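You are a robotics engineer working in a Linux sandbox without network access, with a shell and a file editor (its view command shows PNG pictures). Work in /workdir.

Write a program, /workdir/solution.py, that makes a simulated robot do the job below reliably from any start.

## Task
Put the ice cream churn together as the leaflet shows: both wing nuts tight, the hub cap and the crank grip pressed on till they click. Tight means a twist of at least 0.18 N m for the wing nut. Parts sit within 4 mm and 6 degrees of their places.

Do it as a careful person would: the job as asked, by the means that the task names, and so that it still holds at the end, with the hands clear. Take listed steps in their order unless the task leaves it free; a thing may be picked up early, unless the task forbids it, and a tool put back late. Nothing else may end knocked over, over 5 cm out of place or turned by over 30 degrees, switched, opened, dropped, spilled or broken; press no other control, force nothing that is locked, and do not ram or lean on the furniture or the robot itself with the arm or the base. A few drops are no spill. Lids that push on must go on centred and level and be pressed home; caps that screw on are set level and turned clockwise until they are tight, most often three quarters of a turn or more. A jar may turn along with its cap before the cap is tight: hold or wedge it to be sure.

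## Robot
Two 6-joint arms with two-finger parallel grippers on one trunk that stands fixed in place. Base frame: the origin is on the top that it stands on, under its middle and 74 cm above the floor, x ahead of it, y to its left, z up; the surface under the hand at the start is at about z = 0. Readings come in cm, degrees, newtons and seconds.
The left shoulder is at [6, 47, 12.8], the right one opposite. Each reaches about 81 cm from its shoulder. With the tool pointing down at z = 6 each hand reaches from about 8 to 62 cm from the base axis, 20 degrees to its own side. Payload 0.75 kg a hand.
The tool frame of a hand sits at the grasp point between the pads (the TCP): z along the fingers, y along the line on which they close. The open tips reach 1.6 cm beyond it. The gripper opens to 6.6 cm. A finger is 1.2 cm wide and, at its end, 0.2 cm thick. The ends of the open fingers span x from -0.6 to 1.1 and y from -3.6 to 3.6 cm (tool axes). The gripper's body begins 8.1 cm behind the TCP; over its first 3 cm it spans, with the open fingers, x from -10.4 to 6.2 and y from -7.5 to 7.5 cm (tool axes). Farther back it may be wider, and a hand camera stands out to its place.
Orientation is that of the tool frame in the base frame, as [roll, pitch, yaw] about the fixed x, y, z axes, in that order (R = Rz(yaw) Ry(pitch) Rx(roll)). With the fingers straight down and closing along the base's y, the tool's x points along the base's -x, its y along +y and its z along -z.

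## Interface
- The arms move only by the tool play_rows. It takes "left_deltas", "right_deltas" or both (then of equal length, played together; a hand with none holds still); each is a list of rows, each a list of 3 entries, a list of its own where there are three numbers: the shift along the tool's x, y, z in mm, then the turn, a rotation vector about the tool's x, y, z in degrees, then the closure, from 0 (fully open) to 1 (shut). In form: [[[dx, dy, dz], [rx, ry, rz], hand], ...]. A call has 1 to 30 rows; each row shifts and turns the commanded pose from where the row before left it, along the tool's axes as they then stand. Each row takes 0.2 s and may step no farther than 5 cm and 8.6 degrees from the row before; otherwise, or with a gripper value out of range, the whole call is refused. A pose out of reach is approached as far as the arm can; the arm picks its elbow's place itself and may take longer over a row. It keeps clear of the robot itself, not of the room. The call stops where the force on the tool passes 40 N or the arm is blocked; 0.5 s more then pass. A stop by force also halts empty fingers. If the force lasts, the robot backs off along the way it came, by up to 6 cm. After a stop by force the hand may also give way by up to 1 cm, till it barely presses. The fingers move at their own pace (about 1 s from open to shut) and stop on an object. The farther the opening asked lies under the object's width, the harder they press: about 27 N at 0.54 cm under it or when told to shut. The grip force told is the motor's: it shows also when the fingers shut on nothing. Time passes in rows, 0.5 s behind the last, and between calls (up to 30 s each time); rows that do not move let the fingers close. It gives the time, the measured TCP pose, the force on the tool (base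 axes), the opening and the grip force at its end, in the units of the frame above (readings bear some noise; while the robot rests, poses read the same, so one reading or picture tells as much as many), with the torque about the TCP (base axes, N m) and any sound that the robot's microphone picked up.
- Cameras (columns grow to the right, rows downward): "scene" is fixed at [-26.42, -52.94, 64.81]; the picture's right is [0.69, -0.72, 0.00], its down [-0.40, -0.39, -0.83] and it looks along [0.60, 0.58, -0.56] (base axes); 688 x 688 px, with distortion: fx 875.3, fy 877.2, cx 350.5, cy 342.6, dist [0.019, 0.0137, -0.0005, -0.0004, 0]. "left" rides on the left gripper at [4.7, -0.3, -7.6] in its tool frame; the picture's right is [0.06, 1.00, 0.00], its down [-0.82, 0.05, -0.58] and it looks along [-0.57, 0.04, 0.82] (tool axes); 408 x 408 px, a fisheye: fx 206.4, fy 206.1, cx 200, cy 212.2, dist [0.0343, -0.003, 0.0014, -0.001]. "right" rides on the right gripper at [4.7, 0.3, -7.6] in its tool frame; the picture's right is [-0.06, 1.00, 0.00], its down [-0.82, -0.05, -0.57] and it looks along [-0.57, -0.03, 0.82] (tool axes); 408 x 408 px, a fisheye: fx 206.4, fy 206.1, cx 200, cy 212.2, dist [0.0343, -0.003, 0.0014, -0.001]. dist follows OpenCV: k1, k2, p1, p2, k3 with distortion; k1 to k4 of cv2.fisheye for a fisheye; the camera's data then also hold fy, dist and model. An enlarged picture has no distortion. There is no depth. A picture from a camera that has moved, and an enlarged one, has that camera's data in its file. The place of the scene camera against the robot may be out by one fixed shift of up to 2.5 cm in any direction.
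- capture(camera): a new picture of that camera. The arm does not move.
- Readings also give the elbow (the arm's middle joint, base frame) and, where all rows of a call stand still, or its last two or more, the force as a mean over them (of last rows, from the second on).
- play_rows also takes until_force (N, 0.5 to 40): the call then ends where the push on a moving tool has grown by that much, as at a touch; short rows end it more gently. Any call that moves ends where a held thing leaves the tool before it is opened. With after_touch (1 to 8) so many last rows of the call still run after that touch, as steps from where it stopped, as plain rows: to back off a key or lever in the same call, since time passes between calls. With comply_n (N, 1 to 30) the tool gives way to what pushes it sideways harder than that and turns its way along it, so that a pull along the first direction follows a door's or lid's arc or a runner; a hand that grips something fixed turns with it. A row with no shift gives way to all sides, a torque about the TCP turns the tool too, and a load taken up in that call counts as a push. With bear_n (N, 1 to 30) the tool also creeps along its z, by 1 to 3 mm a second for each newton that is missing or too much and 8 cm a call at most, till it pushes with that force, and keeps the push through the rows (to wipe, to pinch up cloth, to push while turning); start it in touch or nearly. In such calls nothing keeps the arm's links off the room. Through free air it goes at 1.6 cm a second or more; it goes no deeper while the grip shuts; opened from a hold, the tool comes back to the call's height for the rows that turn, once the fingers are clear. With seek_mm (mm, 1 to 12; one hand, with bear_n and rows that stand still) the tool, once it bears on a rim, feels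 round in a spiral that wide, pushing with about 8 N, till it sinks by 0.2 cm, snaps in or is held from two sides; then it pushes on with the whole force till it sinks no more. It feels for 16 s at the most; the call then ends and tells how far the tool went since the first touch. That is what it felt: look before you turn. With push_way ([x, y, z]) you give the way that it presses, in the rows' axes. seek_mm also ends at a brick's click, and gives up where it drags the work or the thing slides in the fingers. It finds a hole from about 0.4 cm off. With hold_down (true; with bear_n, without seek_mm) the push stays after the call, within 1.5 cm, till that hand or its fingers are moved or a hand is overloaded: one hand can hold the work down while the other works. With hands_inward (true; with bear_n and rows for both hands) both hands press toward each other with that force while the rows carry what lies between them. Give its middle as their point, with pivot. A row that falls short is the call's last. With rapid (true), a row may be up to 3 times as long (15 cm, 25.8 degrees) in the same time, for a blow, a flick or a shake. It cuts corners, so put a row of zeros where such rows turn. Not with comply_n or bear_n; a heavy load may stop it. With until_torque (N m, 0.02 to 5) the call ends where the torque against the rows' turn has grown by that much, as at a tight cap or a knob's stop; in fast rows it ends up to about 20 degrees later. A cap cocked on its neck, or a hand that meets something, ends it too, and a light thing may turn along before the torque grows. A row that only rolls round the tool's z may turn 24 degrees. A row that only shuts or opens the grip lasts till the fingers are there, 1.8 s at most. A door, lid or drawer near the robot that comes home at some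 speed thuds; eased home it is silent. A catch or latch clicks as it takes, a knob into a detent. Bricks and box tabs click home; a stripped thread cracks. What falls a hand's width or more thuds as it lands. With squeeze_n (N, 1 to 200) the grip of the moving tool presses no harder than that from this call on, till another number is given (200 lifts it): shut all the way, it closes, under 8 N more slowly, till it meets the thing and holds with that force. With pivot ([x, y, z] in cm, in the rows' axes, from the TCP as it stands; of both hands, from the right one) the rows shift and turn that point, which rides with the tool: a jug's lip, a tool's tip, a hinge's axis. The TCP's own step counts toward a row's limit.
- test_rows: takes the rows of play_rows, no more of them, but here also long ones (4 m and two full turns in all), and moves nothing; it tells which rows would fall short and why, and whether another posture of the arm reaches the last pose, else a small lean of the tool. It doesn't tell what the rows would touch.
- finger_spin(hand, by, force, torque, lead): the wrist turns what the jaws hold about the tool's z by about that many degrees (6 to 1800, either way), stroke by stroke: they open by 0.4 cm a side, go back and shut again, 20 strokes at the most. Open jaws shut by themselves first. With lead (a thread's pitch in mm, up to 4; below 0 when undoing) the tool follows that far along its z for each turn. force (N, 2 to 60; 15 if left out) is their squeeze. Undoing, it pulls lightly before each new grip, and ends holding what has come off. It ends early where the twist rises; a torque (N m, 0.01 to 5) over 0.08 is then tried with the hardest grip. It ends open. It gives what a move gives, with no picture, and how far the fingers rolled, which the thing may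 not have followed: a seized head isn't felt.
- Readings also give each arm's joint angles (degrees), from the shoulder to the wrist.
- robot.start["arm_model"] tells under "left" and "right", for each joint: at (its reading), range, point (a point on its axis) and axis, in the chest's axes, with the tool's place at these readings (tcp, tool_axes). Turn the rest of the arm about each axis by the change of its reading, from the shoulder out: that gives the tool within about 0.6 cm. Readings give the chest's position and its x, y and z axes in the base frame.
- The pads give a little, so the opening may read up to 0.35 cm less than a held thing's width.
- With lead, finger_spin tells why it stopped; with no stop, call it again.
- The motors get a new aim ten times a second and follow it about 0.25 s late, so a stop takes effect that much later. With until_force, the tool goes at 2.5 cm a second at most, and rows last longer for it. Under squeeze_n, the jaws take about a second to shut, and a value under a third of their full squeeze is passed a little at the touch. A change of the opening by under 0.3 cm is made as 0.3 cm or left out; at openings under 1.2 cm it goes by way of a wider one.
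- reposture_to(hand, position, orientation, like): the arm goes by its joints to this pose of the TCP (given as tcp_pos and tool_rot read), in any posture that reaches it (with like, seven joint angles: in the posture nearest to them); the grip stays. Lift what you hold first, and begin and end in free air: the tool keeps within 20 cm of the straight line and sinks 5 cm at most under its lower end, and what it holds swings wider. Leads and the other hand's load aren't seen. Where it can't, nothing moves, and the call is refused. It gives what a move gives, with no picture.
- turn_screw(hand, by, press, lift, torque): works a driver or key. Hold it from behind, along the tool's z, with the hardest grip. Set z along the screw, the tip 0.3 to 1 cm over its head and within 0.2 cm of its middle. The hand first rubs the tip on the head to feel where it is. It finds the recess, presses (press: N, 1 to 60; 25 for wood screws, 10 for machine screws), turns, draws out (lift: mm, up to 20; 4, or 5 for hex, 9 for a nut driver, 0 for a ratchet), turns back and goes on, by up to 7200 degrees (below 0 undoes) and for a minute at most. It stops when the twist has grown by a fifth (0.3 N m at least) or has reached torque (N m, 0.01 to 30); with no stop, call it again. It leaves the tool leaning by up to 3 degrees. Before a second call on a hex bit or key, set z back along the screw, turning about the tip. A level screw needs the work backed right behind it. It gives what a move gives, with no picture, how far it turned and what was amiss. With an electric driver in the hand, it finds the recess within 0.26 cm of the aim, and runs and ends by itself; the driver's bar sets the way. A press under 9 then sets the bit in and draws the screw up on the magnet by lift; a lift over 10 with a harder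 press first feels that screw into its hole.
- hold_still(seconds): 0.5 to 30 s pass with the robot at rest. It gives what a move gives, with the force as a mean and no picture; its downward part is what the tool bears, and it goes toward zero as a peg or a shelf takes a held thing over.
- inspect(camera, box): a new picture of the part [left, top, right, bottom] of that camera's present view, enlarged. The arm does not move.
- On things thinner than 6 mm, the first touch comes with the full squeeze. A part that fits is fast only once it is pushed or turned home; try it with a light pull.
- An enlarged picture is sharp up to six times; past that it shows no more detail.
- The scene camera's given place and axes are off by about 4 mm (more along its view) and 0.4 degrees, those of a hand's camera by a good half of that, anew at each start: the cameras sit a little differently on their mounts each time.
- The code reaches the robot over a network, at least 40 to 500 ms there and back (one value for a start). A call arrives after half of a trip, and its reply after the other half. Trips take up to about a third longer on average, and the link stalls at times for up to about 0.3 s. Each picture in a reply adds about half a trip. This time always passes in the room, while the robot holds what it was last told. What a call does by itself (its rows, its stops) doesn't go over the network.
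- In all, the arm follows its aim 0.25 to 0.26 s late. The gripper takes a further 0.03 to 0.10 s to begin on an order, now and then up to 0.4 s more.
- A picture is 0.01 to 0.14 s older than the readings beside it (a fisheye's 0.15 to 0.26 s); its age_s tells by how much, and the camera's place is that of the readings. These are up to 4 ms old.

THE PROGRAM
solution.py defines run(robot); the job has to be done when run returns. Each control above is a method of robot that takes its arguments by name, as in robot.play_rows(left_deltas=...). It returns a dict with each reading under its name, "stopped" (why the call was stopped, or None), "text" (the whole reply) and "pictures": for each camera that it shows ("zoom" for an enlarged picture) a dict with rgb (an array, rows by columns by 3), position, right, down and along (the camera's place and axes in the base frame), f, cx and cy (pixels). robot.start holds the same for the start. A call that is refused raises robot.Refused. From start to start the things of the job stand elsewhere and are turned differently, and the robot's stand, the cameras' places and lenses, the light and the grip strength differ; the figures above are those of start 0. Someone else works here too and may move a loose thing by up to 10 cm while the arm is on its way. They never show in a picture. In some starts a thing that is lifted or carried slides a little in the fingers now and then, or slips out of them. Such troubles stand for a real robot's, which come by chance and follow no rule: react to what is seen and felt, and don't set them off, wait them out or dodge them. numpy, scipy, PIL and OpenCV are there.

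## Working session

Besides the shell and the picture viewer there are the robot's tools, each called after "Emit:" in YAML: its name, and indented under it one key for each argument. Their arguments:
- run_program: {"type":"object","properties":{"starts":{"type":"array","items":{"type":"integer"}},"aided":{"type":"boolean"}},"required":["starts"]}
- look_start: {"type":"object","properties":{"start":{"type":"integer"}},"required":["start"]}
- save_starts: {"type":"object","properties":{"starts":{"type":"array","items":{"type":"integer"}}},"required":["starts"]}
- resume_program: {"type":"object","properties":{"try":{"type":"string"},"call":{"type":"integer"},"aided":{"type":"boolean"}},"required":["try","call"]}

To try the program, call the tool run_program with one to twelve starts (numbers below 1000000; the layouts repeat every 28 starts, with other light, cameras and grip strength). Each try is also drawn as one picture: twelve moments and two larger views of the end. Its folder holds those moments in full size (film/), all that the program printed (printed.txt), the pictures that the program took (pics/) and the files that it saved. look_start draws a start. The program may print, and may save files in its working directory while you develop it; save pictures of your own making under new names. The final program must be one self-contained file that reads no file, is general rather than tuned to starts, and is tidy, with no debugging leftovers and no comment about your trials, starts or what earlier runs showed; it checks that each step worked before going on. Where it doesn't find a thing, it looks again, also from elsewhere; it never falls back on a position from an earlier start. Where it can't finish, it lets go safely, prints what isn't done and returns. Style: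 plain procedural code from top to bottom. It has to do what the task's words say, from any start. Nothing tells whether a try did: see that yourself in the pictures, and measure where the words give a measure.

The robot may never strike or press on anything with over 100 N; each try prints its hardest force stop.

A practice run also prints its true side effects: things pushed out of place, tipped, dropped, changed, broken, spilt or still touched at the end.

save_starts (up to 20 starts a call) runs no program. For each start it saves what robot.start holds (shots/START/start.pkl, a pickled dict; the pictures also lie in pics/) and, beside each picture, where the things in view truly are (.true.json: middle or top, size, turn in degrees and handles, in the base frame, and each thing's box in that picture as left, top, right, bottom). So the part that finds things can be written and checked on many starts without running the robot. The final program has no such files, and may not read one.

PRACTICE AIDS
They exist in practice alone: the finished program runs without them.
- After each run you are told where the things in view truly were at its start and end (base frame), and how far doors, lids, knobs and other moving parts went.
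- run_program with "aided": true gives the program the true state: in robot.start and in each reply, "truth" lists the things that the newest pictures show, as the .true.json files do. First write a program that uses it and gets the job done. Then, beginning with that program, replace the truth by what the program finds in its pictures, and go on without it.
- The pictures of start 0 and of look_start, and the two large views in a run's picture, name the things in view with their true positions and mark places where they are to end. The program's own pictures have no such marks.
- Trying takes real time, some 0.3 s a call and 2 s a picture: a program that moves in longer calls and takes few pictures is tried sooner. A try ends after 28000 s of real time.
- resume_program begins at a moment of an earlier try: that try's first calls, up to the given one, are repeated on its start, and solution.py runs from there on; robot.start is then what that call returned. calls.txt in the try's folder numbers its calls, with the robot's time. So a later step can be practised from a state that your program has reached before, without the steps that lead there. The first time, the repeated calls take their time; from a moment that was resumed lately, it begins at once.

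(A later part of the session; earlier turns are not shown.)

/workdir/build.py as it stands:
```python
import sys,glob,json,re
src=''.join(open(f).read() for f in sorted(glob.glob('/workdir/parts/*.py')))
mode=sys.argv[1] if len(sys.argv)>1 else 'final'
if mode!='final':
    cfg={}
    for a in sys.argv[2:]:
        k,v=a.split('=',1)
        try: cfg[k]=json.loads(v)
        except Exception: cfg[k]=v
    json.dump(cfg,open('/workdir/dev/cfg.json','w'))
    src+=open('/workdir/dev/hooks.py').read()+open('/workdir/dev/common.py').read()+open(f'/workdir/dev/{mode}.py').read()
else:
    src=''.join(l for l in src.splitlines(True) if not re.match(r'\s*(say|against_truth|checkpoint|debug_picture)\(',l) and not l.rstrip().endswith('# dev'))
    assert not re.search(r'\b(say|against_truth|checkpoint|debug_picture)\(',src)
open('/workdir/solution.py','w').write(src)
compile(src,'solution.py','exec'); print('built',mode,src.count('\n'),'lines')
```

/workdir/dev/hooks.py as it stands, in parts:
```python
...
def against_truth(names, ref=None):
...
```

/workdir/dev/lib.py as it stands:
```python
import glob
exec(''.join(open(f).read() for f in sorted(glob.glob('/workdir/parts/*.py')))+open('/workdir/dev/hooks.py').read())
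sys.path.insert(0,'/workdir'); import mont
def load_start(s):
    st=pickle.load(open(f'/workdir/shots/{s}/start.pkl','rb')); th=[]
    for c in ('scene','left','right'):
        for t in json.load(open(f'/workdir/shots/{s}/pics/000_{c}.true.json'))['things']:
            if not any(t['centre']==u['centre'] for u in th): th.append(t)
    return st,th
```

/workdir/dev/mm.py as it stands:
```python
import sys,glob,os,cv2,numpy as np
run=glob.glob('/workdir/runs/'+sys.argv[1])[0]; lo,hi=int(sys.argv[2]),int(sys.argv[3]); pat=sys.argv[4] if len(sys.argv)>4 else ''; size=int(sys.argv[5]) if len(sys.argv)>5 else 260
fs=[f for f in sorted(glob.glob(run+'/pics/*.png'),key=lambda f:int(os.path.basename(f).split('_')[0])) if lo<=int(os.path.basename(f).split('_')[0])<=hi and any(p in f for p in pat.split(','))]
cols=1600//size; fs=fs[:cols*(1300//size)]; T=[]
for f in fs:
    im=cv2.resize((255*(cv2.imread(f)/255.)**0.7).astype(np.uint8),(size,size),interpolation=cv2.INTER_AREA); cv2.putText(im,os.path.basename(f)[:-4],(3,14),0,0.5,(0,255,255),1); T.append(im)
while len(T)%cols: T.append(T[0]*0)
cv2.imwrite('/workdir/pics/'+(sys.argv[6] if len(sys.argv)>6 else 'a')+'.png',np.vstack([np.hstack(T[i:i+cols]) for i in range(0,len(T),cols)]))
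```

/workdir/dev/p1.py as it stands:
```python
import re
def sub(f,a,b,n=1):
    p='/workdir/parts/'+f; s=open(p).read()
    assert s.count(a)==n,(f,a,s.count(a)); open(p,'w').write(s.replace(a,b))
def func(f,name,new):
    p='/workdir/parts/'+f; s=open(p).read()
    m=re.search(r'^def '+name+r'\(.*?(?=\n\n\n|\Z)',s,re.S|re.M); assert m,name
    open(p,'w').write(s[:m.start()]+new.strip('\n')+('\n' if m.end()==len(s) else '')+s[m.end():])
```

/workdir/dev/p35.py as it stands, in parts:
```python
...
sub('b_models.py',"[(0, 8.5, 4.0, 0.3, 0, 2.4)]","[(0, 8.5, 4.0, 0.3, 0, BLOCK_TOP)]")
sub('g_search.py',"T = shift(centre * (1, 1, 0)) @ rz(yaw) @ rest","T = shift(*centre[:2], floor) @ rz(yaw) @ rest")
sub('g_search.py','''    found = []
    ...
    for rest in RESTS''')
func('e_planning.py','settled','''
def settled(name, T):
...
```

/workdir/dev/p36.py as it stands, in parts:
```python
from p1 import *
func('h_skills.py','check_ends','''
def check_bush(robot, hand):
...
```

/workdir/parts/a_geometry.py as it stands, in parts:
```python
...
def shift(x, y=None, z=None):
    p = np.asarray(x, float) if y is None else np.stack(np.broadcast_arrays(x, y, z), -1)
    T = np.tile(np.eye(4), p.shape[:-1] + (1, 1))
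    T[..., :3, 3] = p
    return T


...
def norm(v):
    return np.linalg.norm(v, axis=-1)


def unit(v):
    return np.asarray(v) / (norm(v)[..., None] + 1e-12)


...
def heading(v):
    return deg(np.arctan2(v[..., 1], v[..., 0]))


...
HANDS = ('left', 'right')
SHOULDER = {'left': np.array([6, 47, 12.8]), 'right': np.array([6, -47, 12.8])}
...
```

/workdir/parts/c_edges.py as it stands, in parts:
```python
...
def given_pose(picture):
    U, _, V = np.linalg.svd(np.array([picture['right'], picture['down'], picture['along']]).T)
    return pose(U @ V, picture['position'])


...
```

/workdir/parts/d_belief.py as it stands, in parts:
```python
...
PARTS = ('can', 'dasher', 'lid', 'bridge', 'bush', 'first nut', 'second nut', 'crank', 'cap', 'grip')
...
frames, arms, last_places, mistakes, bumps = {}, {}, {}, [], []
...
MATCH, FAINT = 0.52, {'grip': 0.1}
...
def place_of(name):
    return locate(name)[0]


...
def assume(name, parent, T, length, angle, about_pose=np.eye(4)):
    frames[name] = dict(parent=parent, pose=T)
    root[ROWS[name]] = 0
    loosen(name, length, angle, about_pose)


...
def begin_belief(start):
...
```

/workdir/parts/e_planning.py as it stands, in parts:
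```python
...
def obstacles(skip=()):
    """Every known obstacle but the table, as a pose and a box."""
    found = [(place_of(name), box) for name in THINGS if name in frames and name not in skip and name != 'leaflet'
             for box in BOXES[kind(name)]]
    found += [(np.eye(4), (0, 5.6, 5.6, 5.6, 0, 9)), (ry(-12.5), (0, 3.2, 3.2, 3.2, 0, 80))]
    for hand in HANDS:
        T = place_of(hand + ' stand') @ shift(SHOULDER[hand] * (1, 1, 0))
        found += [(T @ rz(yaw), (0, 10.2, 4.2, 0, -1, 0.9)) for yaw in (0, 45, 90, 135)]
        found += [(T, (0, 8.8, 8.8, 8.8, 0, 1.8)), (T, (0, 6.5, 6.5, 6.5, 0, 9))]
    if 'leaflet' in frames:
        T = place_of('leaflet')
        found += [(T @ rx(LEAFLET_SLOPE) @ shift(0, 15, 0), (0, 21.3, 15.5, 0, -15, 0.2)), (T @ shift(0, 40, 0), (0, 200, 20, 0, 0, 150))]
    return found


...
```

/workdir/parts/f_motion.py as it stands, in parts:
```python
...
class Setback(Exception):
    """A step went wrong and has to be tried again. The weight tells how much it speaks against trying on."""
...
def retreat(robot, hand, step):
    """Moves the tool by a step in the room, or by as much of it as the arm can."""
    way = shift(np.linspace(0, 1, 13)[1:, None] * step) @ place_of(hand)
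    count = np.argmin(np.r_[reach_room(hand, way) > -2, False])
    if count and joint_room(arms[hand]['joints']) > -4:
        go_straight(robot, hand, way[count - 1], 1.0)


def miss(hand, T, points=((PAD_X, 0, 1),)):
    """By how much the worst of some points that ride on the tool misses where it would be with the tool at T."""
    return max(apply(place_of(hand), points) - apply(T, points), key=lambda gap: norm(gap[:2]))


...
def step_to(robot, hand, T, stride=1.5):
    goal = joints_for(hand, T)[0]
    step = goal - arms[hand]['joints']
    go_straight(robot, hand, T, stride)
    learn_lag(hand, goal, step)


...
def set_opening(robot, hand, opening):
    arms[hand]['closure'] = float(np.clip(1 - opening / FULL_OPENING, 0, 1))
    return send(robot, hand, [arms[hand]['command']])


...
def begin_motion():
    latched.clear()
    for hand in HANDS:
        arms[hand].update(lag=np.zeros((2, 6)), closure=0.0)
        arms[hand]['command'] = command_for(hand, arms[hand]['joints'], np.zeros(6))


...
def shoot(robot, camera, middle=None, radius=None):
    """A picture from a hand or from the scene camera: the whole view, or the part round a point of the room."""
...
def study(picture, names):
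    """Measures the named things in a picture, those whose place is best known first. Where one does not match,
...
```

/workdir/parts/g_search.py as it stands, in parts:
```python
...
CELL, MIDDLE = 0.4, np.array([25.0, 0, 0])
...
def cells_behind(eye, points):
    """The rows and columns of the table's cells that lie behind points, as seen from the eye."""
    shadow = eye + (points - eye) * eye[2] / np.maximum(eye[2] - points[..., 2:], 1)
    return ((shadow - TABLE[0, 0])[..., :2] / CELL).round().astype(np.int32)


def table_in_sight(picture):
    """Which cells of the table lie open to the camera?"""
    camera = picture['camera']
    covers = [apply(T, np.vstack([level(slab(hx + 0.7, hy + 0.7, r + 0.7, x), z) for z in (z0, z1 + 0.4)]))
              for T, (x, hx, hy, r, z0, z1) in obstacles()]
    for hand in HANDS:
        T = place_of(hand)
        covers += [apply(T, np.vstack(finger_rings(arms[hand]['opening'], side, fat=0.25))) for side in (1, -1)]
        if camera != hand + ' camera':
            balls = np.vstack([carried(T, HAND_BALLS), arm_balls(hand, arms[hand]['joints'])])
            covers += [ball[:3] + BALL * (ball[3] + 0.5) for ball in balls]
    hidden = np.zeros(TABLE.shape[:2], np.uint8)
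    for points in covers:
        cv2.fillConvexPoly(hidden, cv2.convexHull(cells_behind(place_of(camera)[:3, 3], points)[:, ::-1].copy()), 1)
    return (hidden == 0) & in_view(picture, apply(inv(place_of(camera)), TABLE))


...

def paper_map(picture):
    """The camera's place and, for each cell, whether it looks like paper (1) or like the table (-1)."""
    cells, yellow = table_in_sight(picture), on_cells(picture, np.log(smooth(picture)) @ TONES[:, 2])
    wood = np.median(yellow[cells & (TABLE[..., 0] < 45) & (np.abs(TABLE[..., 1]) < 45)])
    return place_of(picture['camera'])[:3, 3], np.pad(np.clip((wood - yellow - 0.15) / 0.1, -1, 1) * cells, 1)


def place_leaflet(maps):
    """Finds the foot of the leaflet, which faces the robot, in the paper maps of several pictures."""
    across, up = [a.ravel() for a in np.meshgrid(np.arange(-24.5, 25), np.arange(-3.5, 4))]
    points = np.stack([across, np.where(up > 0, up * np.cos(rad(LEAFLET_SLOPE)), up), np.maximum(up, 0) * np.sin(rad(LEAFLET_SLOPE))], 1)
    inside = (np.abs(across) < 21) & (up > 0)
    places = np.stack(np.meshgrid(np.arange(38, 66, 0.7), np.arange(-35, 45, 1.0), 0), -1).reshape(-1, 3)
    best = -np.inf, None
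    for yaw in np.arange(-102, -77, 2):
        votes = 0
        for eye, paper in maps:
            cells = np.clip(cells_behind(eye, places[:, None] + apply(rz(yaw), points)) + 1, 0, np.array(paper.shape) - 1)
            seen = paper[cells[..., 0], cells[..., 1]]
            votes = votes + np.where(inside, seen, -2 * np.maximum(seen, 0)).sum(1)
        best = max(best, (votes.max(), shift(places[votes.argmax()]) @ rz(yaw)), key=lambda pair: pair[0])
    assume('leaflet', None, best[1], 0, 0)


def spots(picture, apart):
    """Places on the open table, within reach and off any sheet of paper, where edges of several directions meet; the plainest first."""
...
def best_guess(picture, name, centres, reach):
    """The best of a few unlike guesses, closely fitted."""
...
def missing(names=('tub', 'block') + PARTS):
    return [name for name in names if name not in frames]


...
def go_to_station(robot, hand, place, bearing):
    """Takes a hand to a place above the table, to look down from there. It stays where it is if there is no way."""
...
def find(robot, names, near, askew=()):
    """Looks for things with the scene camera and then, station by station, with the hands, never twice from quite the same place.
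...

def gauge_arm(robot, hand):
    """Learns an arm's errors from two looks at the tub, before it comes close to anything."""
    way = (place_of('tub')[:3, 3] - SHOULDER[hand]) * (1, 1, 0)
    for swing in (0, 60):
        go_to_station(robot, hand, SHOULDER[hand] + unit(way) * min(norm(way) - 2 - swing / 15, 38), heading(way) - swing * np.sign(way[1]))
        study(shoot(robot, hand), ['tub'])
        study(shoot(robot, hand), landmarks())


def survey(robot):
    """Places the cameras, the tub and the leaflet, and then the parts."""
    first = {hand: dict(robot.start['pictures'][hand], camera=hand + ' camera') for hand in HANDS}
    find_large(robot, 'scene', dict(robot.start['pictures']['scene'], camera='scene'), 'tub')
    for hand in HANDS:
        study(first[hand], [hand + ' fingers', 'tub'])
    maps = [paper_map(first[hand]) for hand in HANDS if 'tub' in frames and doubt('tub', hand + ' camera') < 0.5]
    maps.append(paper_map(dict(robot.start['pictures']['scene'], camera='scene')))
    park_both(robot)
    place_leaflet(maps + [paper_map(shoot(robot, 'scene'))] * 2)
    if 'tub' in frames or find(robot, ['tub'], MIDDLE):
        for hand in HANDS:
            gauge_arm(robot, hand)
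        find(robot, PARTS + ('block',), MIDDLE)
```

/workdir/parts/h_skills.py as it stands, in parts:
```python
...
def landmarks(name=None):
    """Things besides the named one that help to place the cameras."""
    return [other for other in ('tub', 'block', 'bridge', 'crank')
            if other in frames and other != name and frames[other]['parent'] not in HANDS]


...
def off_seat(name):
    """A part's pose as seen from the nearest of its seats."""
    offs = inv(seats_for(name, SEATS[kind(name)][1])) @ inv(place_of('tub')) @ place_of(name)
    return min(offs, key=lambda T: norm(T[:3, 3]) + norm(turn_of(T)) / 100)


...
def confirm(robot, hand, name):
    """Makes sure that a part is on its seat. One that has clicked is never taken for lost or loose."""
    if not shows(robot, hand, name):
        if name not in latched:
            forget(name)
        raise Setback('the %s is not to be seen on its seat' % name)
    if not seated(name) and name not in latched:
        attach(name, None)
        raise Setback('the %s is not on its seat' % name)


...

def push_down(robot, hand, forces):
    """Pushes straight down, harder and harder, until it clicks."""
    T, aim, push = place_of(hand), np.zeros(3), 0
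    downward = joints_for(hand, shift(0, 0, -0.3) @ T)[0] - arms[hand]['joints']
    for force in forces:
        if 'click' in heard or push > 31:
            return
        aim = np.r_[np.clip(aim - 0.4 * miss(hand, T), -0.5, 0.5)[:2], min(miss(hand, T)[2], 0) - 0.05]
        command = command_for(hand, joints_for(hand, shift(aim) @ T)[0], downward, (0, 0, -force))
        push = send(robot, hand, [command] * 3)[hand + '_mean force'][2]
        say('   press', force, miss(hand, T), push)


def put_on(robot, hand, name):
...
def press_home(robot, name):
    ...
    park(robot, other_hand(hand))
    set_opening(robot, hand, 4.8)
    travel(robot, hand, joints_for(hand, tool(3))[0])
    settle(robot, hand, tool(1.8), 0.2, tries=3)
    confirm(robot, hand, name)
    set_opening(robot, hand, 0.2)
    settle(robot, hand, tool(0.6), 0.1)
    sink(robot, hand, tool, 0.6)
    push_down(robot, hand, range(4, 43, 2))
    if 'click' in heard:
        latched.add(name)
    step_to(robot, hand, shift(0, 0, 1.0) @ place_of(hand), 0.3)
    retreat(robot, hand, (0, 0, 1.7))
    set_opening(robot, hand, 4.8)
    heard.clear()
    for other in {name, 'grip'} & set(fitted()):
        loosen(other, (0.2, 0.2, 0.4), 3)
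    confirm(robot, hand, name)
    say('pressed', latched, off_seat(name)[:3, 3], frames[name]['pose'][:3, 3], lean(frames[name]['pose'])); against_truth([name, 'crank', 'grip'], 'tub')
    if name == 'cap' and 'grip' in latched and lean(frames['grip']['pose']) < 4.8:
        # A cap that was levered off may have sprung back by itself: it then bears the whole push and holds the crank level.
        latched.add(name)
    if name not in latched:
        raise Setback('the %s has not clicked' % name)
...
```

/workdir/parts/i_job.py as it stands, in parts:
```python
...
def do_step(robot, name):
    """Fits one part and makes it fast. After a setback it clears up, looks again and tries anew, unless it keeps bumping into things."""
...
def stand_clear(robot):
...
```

```bash
cd /workdir; python dev/mm.py 061_start163 0 140 scene.png,left.png,right.png 320 a; grep -n -i "click\|sound" runs/061_start164/calls.txt | head; tail -3 runs/061_start164/calls.txt; cat parts/f_motion.py | sed -n 1,130p
```

```text
1358 1817.0 s play_rows
1359 1818.6 s play_rows
1360 1825.1 s play_rows


# ---------------------------------------------------------------- moving the arms

# A joint comes to rest below its command by its sag, and short of it by its friction.
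SAG = np.array([0, 1.3, 0.55, 0.2, 0.3, 0])
FRICTION, FRICTION_UNDER_LOAD = np.array([0.12, 0.22, 0.36, 0.1, 0.16, 0.12]), np.array([0, 0.65, 0, 0, 0, 0])
STIFFNESS = rad(np.array([43, 265, 227, 10.4, 37.1, 10.4])) * 100


class Setback(Exception):
    """A step went wrong and has to be tried again. The weight tells how much it speaks against trying on."""

    def __init__(self, text, weight=1):
        super().__init__(text)
        self.weight = weight


# The sounds heard lately, and the push fits that are known to be home.
heard, latched = set(), set()


def listen(reply):
    """Notes the sounds in a reply. A pop is the hub cap, levered off by the crank."""
    sounds = reply['text'].partition('heard:')[2].split('\n')[0]
    if 'snap' in sounds or 'click' in sounds:
        heard.add('click')
    if 'pop' in sounds:
        latched.discard('cap')
    return reply


def note(reply):
    listen(reply)
    for hand in HANDS:
        arms[hand]['joints'] = inverse(hand, read_pose(reply, hand))
        arms[hand]['opening'] = reply[hand + '_gripper_width']
    return reply


def command_for(hand, q, step, force=(0, 0, 0)):
    """The pose to ask for so that the joints, having come by this step, rest at q and push with this force."""
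    load = weight_share(hand, q)
    twists = deg(joint_twists(hand, q))
    torque = (twists[:3].T + np.cross(twists[3:].T, forward(hand, q)[:3, 3])) @ np.asarray(force)
    way = np.clip(step / (0.06, 0.06, 0.08, 0.15, 0.15, 0.2), -1, 1)
    up, down = arms[hand]['lag']
    friction = FRICTION + FRICTION_UNDER_LOAD * np.abs(load) + (up - down) / 2
    return forward(hand, q - SAG * load + (up + down) / 2 + friction * way + torque / STIFFNESS)


def play(robot, hand, rows, **options):
    """Plays rows. A stop that was not asked for is a setback."""
    reply = note(robot.play_rows(**{hand + '_deltas': rows}, **options))
    if reply['stopped']:
        arms[hand]['command'] = read_pose(reply, hand)
        if 'until_torque' not in options:
            if 'left the tool' not in reply['stopped']:
                bumps.append(place_of(hand))
            raise Setback(reply['stopped'])
    return reply


def send(robot, hand, commands):
    """Plays rows through the commanded poses. Gives the last reply."""
    arm, rows = arms[hand], []
    for T in commands:
        D = inv(arm['command']) @ T
        count = int(max(norm(D[:3, 3]) / 4.5, norm(turn_of(D)) / 8)) + 1
        for step in between(arm['command'], T, np.arange(1, count + 1) / count):
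            D, arm['command'] = inv(arm['command']) @ step, step
            rows.append([(D[:3, 3] * 10).tolist(), turn_of(D).tolist(), arm['closure']])
    for first in range(0, len(rows), 30):
        reply = play(robot, hand, rows[first:first + 30])
    return reply


def follow(robot, hand, way, force=(0, 0, 0)):
    """Takes the joints through a list of readings, and lets them come to rest."""
    steps = np.diff([arms[hand]['joints'], *way], axis=0)
    commands = [command_for(hand, q, step, force) for q, step in zip(way, steps)]
    return send(robot, hand, commands + commands[-1:] * 2)


def go_straight(robot, hand, T, stride=1.5, force=(0, 0, 0)):
    """Moves the tool in a straight line to a pose in the room, by about a stride in each row."""
    start = place_of(hand)
    count = int(max(norm((T - start)[:3, 3]), norm(turn_of(inv(start) @ T)) / 3) / stride) + 1
    way = [joints_for(hand, step)[0] for step in between(start, T, np.arange(1, count + 1) / count)]
    if min(joint_room(q) for q in way) < -4:
        raise Setback('the %s arm does not reach there' % hand)
    return follow(robot, hand, way, force)


def retreat(robot, hand, step):
    """Moves the tool by a step in the room, or by as much of it as the arm can."""
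    way = shift(np.linspace(0, 1, 13)[1:, None] * step) @ place_of(hand)
    count = np.argmin(np.r_[reach_room(hand, way) > -2, False])
    if count and joint_room(arms[hand]['joints']) > -4:
        go_straight(robot, hand, way[count - 1], 1.0)


def miss(hand, T, points=((PAD_X, 0, 1),)):
    """By how much the worst of some points that ride on the tool misses where it would be with the tool at T."""
    return max(apply(place_of(hand), points) - apply(T, points), key=lambda gap: norm(gap[:2]))


def learn_lag(hand, goal, step):
    """Learns from where a move through free air ended how far each joint lags its command."""
    arm = arms[hand]
    if np.abs(goal - arm['joints']).max() > 1.2:
        arm['command'] = command_for(hand, arm['joints'], step)
    else:
        shares = np.where([step > 0, step < 0], 0.6, 0.15) * (np.abs(step) > 0.04)
        arm['lag'] = np.clip(arm['lag'] + shares * (goal - arm['joints']), -0.8, 0.8)


def step_to(robot, hand, T, stride=1.5):
    goal = joints_for(hand, T)[0]
    step = goal - arms[hand]['joints']
    go_straight(robot, hand, T, stride)
    learn_lag(hand, goal, step)


def settle(robot, hand, T, within=0.1, points=((PAD_X, 0, 1),), tries=6):
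    """Brings the tool to T in free air, correcting for the joints' friction until it is there."""
    for _ in range(tries):
        if norm(miss(hand, T, points) * (1, 1, 0.6)) < within and norm(turn_of(inv(place_of(hand)) @ T)) < 1:
            return
        step_to(robot, hand, T)
```

View /workdir/pics/a.png

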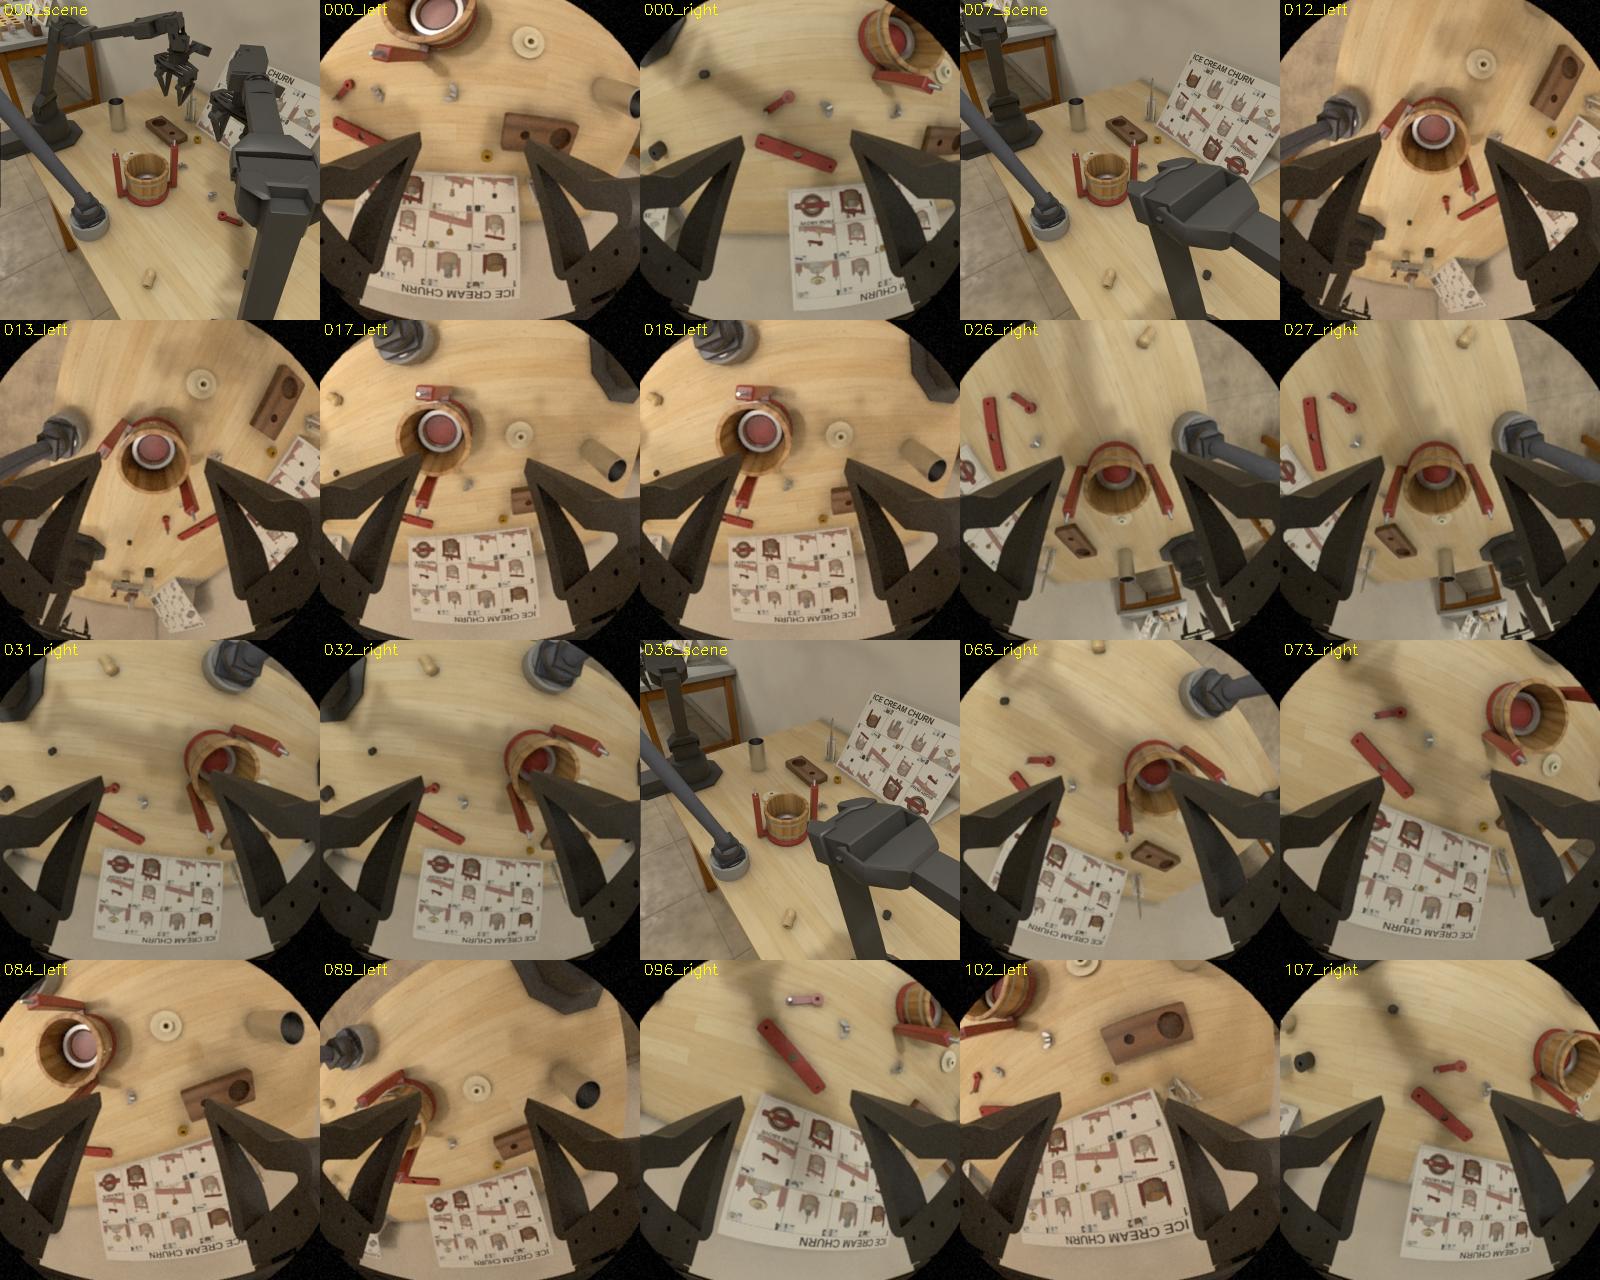

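```bash
cd /workdir; cat > dev/t20.py <<'E'
exec(open('/workdir/dev/lib.py').read())
st,th=load_start(0); begin_belief(st)
def load(f):
    d=json.load(open(f)); d['rgb']=cv2.imread(f[:-4]+'png')[...,::-1].copy(); d['camera']='scene'; frames['scene']['pose']=given_pose(d); return d
d=load('/workdir/runs/061_start163/pics/036_scene.json')
place_leaflet([paper_map(d)]); print(place_of('leaflet')[:3,3])
print(np.array(spots(d,10)))
sheets = cv2.GaussianBlur(paper_map(d)[1][1:-1, 1:-1], (0, 0), 5 / CELL) > 0.6
i=tuple(cells_behind(np.array([55.4,27,.5]),np.array([55.4,27,.5]))); print('sight',table_in_sight(d)[i],'dist',cv2.distanceTransform(1 - sheets.astype(np.uint8), cv2.DIST_L2, 3)[i]*CELL)
s,T=best_guess(d,'dasher',spots(d,10),8); print(s,None if T is None else T[:3,3])
s,T=best_guess(d,'dasher',[np.array([55,27,.5])],8); print(s,None if T is None else T[:3,3])
E
timeout 100 python dev/t20.py; python dev/mm.py 061_start163 8 64 zoom 200 a; python dev/mm.py 061_start164 760 900 zoom 200 b; awk '{printf "%s:%s:%s ",$1,$2,substr($4,1,1)}' runs/061_start164/calls.txt | cut -d' ' -f720-860
```

```text
[53.4 10.   0. ]
[[ 49.6  16.    0.5]
 [ 35.2   7.2   0.5]
 [ 39.6  17.2   0.5]
 [ 19.6  24.8   0.5]
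 [ 13.6   6.4   0.5]
 [ 30.8  66.    0.5]
 [ 25.2   7.6   0.5]
 [ 45.6  31.6   0.5]
 [ 35.6  57.2   0.5]
 [ 27.6  18.8   0.5]
 [ 24.4 -14.4   0.5]
 [ 27.2  79.2   0.5]
 [  2.8 -22.    0.5]
 [ 22.4  -2.    0.5]
 [ 66.4  43.6   0.5]
 [ 38.   77.6   0.5]
 [ 20.   59.6   0.5]]
sight False dist 36.837765
0 None
0.5393575053806277 [57.08 29.22 -0.6 ]
720:1035.9:c 721:1036.0:i 722:1036.1:i 723:1040.2:p 724:1040.3:c 725:1040.4:i 726:1040.5:i 727:1042.3:p 728:1042.4:c 729:1042.5:i 730:1042.7:i 731:1044.4:p 732:1046.0:p 733:1047.2:p 734:1048.4:p 735:1049.4:p 736:1051.4:p 737:1051.5:c 738:1051.6:i 739:1051.7:i 740:1059.1:p 741:1060.5:p 742:1061.5:p 743:1068.2:p 744:1071.2:p 745:1071.3:c 746:1071.4:i 747:1071.5:i 748:1072.8:p 749:1074.2:p 750:1074.3:c 751:1074.4:i 752:1075.3:p 753:1076.7:p 754:1077.9:p 755:1079.1:p 756:1081.1:p 757:1081.2:c 758:1081.3:i 759:1081.5:i 760:1081.8:i 761:1087.1:p 762:1088.3:p 763:1088.4:i 764:1090.0:c 765:1090.1:i 766:1090.2:i 767:1092.2:p 768:1093.4:p 769:1094.6:p 770:1096.0:p 771:1097.2:p 772:1098.5:p 773:1099.6:p 774:1101.2:p 775:1102.4:p 776:1103.6:p 777:1104.8:p 778:1106.4:p 779:1108.0:p 780:1109.6:p 781:1111.2:p 782:1112.7:p 783:1115.6:p 784:1116.8:p 785:1117.8:p 786:1119.8:p 787:1119.9:i 788:1121.6:c 789:1121.8:i 790:1121.9:i 791:1129.9:p 792:1132.9:p 793:1133.9:p 794:1139.1:p 795:1139.2:c 796:1139.3:i 797:1139.5:i 798:1140.8:p 799:1142.2:p 800:1142.3:c 801:1142.5:i 802:1143.4:p 803:1144.8:p 804:1146.0:p 805:1147.2:p 806:1149.2:p 807:1149.3:c 808:1149.5:i 809:1149.6:i 810:1149.9:i 811:1157.9:p 812:1160.5:p 813:1161.7:p 814:1162.9:p 815:1163.0:i 816:1164.5:c 817:1164.6:i 818:1164.7:i 819:1167.2:p 820:1168.4:p 821:1169.6:p 822:1171.0:p 823:1172.2:p 824:1173.4:p 825:1174.6:p 826:1176.0:p 827:1177.2:p 828:1178.6:p 829:1179.8:p 830:1181.4:p 831:1188.1:p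 832:1189.3:p 833:1190.5:p 834:1191.5:p 835:1193.5:p 836:1193.6:i 837:1195.1:c 838:1195.2:i 839:1195.4:i 840:1203.8:p 841:1207.2:p 842:1208.2:p 843:1214.9:p 844:1216.1:p 845:1216.2:i 846:1218.0:c 847:1218.2:i 848:1218.3:i 849:1220.8:p 850:1222.0:p 851:1223.4:p 852:1224.6:p 853:1226.0:p 854:1227.2:p 855:1228.4:p 856:1229.6:p 857:1230.8:p 858:1232.1:p 859:1233.4:p 860:1234.6:p
```

View /workdir/pics/a.png

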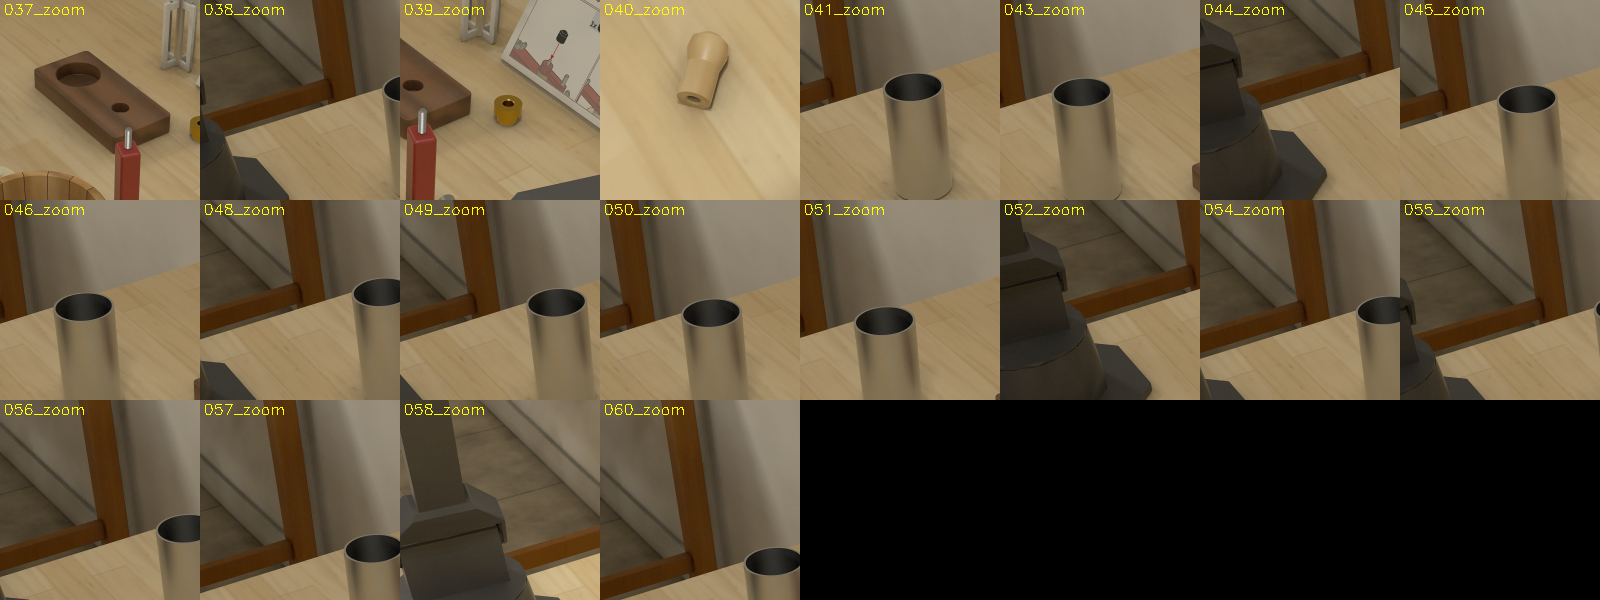

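View /workdir/pics/b.png

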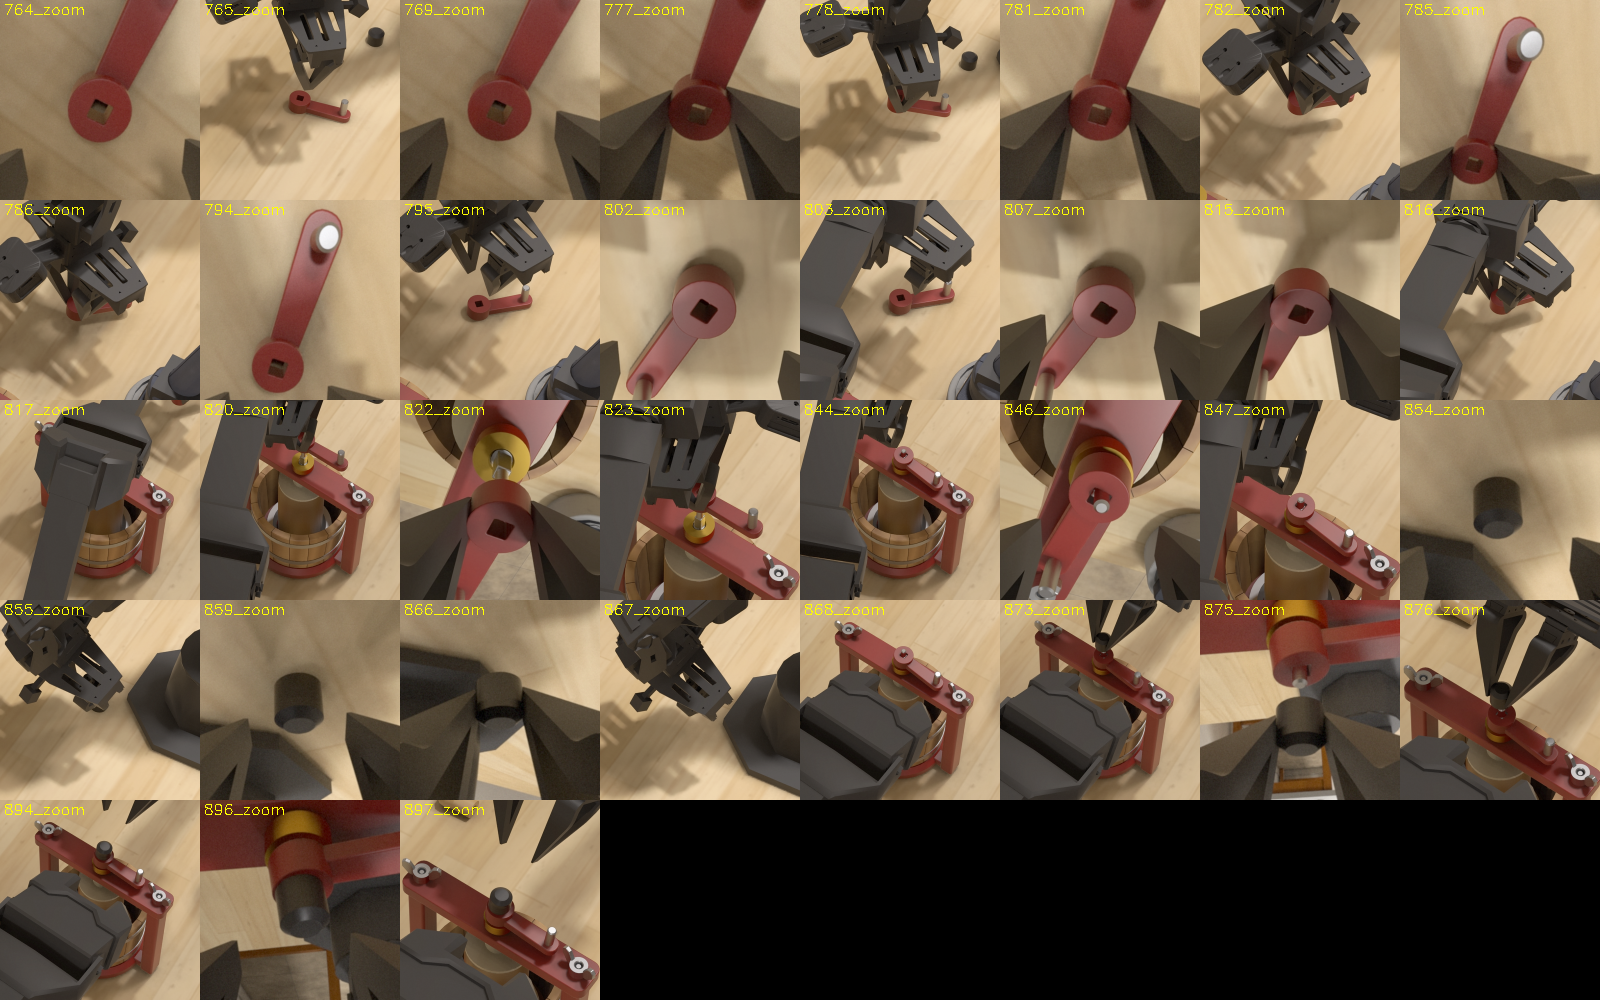

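```bash
cd /workdir/dev; cat > p37.py <<'E'
from p1 import *
sub('e_planning.py',"    if 'leaflet' in frames:\n","    if 'leaflet' in frames and 'leaflet' not in skip:\n")
sub('g_search.py','def table_in_sight(picture):','def table_in_sight(picture, skip=()):')
sub('g_search.py','for T, (x, hx, hy, r, z0, z1) in obstacles()]','for T, (x, hx, hy, r, z0, z1) in obstacles(skip)]')
sub('g_search.py','def paper_map(picture):','def paper_map(picture, skip=()):')
sub('g_search.py','cells, yellow = table_in_sight(picture), ','cells, yellow = table_in_sight(picture, skip), ')
sub('g_search.py',"    assume('leaflet', None, best[1], 0, 0)\n","    assume('leaflet', None, best[1], 0, 0)\n    say('leaflet', len(maps), best[1][:3, 3], heading(best[1][:3, 0])); against_truth(['leaflet'])\n")
func('g_search.py','gauge_arm','''
def gauge_arm(robot, hand):
    """Learns an arm's errors from two looks at the tub, before it comes close to anything. Gives the paper maps of these looks."""
    way, maps = (place_of('tub')[:3, 3] - SHOULDER[hand]) * (1, 1, 0), []
    for swing in (0, 60):
        go_to_station(robot, hand, SHOULDER[hand] + unit(way) * min(norm(way) - 2 - swing / 15, 38), heading(way) - swing * np.sign(way[1]))
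        study(shoot(robot, hand), ['tub'])
        picture = shoot(robot, hand)
        if (study(picture, landmarks()).get('tub') or 0) > MATCH:
            maps.append(paper_map(picture, ['leaflet']))
    return maps
''')
sub('g_search.py','''    place_leaflet(maps + [paper_map(shoot(robot, 'scene'))] * 2)
    if 'tub' in frames or find(robot, ['tub'], MIDDLE):
        for hand in HANDS:
            gauge_arm(robot, hand)
''','''    maps += [paper_map(shoot(robot, 'scene'))] * 2
    place_leaflet(maps)
    if 'tub' in frames or find(robot, ['tub'], MIDDLE):
        for hand in HANDS:
            maps += gauge_arm(robot, hand) * 2
        place_leaflet(maps)
''')
# a push fit that is home without a sound
sub('h_skills.py','''    """Pushes straight down, harder and harder, until it clicks."""''','''    """Pushes straight down, harder and harder, until it clicks. Gives the last push."""''')
sub('h_skills.py','''        if 'click' in heard or push > 31:
            return
''','''        if 'click' in heard or push > FULL_PUSH:
            break
''')
sub('h_skills.py','''        say('   press', force, miss(hand, T), push)
''','''        say('   press', force, miss(hand, T), push)
    return push
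''')
sub('h_skills.py','''def push_down(robot''','''# More than any push fit needs.
FULL_PUSH = 31


def push_down(robot''')
sub('h_skills.py','''    push_down(robot, hand, range(4, 43, 2))
    if 'click' in heard:
        latched.add(name)
    step_to(robot, hand, shift(0, 0, 1.0) @ place_of(hand), 0.3)
    retreat(robot, hand, (0, 0, 1.7))
    set_opening(robot, hand, 4.8)
    heard.clear()
''','''    if push_down(robot, hand, range(4, 43, 2)) > FULL_PUSH - 3:
        borne.append(name)
    if 'click' in heard:
        latched.add(name)
    heard.clear()
    step_to(robot, hand, shift(0, 0, 1.0) @ place_of(hand), 0.3)
    retreat(robot, hand, (0, 0, 1.7))
    set_opening(robot, hand, 4.8)
''')
sub('h_skills.py','''    if name not in latched:
        raise Setback('the %s has not clicked' % name)
''','''    if name not in latched and ('click' in heard or borne.count(name) > 1) and off_seat(name)[2, 3] < 0.2:
        print('The %s sits all the way down after a full push, though it did not click under it.' % name)
        latched.add(name)
    heard.clear()
    if name not in latched:
        raise Setback('the %s has not clicked' % name, 2)
''')
sub('f_motion.py','''# The sounds heard lately, and the push fits that are known to be home.
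heard, latched = set(), set()''','''# The sounds heard lately, the push fits that are known to be home, and those that have borne a full push, once for each push.
heard, latched, borne = set(), set(), []''')
E
python p37.py; grep -n "def begin_motion" -A10 ../parts/f_motion.py; cat xr.py; grep -h "pressed" ../runs/*/log.txt | tail -60 | cut -c1-110 | awk 'NR%2==0'
cat > xq.py <<'E'
def main(robot):
    begin_belief(robot.start); begin_motion(); survey(robot); say('missing',missing())
    if place_of('tub')[1,3]>10 and place_of('tub')[0,3]<16:
        for name in PARTS:
            if not do_step(robot,name): break
    stand_clear(robot)
E
```

```text
174:def begin_motion():
175-    latched.clear()
176-    for hand in HANDS:
177-        arms[hand].update(lag=np.zeros((2, 6)), closure=0.0)
178-        arms[hand]['command'] = command_for(hand, arms[hand]['joints'], np.zeros(6))
179-
180-
181-# ---------------------------------------------------------------- looking
182-
183-def shoot(robot, camera, middle=None, radius=None):
184-    """A picture from a hand or from the scene camera: the whole view, or the part round a point of the room."""
_survey=survey
def survey(robot):
    _survey(robot); say('missing',missing()); against_truth(THINGS); checkpoint('survey')
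def main(robot):
    if not CFG.get('resume'): return real_run(robot)
    for name in PARTS[PARTS.index(CFG['part']):]:
        if not do_step(robot,name): break
    stand_clear(robot)
[974] pressed {'grip'} [-0.06  0.02 -0.02] [-0.07  0.03 19.28] 0.9570525678116503
[968] pressed {'grip'} [0.03 0.01 0.05] [ 5.02  0.04 18.45] 3.3962206074585772
[916] pressed {'cap'} [-0.01 -0.01 -0.04] [ 0.04 -0.01 19.26] 0.06340319898706905
[862] pressed {'cap'} [ 0.07  0.02 -0.05] [ 0.07  0.02 19.25] 1.3172766164685212
[838] pressed {'cap'} [-0.   -0.01 -0.05] [-0.06  0.08 19.25] 0.14628628438303398
[979] pressed {'grip', 'cap'} [ 0.02 -0.03 -0.06] [-0.07  0.1  19.24] 0.5325748094217444
[1003] pressed {'cap'} [ 0.04  0.03 -0.04] [-0.01 -0.04 19.26] 0.12504359521901764
[1106] pressed {'grip', 'cap'} [ 0.11  0.05 -0.01] [ 0.06 -0.05 19.29] 0.435423271927871
[965] pressed {'grip', 'cap'} [-0.    0.    0.04] [ 5.09  0.13 18.46] 3.553275201420065
[1034] pressed {'grip', 'cap'} [0.   0.   0.12] [ 4.9   0.13 18.45] 2.2527573415643083
[1069] pressed {'grip'} [ 0.   -0.   -0.14] [-4.99 -0.29 18.2 ] 6.448299090629539
[945] pressed {'grip'} [-0.   -0.   -0.14] [ 4.91 -0.57 18.21] 7.592028718306103
[930] pressed {'cap'} [ 0.01  0.   -0.07] [ 0.06  0.16 19.23] 0.26281290874581553
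[1041] pressed {'grip'} [ 0.09  0.03 -0.05] [ 0.15  0.15 19.25] 0.383848400122112
[867] pressed {'grip', 'cap'} [ 0.01 -0.01  0.08] [-5.   -0.03 18.45] 3.1108703128523496
[1049] pressed {'grip'} [ 0.03  0.   -0.24] [ 4.95 -0.11 18.22] 6.181723164380783
[973] pressed {'cap'} [ 0.   -0.   -0.05] [-0.04  0.1  19.25] 0.367469276949303
[934] pressed {'cap'} [ 0.02 -0.   -0.01] [ 0.12 -0.02 19.29] 0.04096092510132293
[902] pressed {'cap'} [ 0.02  0.   -0.03] [ 0.01  0.06 19.27] 0.7139854581302659
[997] pressed {'grip', 'cap'} [ 0.03  0.   -0.  ] [ 0.01  0.07 19.3 ] 0.9129654996177086
[1781] pressed {'grip'} [-0.   -0.   -0.16] [ 4.98 -0.09 18.19] 6.26076869082518
[1335] pressed {'cap'} [ 0.    0.03 -0.03] [-0.07 -0.07 19.27] 0.4939630301447595
[901] pressed {'cap'} [-0.    0.   -0.05] [-0.14 -0.05 19.25] 0.12279806086379016
[1527] pressed {'cap'} [ 0.07 -0.01 -0.01] [-0.14  0.07 19.29] 0.8406998673782451
[1525] pressed {'cap'} [-0.01  0.03 -0.04] [ 0.11 -0.02 19.26] 0.037517726390551356
[1065] pressed {'cap'} [ 0.   -0.02 -0.02] [ 0.04  0.03 19.28] 0.06123504640797699
[918] pressed {'cap'} [-0.    0.06 -0.04] [-0.   -0.01 19.26] 0.16991069591234342
[850] pressed {'cap'} [ 0.04 -0.02 -0.06] [-0.04  0.14 19.24] 0.3240391735100433
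[951] pressed {'cap', 'grip'} [ 0.11  0.   -0.05] [ 0.04  0.13 19.25] 0.642801294954556
[1040] pressed {'grip', 'cap'} [ 0.   -0.    0.06] [-5.04  0.26 18.41] 3.2042734696567576
```

```bash
cd /workdir/dev; python - <<'E'
from p1 import *
sub('f_motion.py',"    latched.clear()\n    for hand","    latched.clear()\n    borne.clear()\n    for hand")
E
cd ..; for f in runs/04[6-9]*/log.txt runs/05*/log.txt; do grep -m2 "seated? cap" $f | tail -1 | cut -c1-50; done | tail -14; python build.py xq sheets=false
```

```text
[768]   seated? cap [-0.04  0.01  0.09] lean 0.5 t
[908]   seated? cap [-0.01  0.02  0.12] lean 0.1 t
[954]   seated? cap [ 0.03 -0.01  0.06] lean 0.5 t
[912]   seated? cap [ 0.05 -0.02  0.1 ] lean 0.2 t
[880]   seated? cap [-0.03 -0.01  0.1 ] lean 0.4 t
[1643]   seated? cap [-0.03 -0.    0.07] lean 0.2 
[1310]   seated? cap [-0.03  0.01  0.08] lean 0.4 
[883]   seated? cap [ 0.   -0.02  0.08] lean 0.1 t
[1503]   seated? cap [ 0.06 -0.01  0.07] lean 0.4 
[1506]   seated? cap [ 0.01 -0.02  0.09] lean 0.7 
[1043]   seated? cap [0.06 0.02 0.11] lean 0.3 tur
[895]   seated? cap [-0.04  0.05  0.08] lean 0.2 t
[832]   seated? cap [ 0.06 -0.05  0.06] lean 0.2 t
[920]   seated? cap [ 0.05 -0.    0.08] lean 0.9 t
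built xq 2495 lines
```

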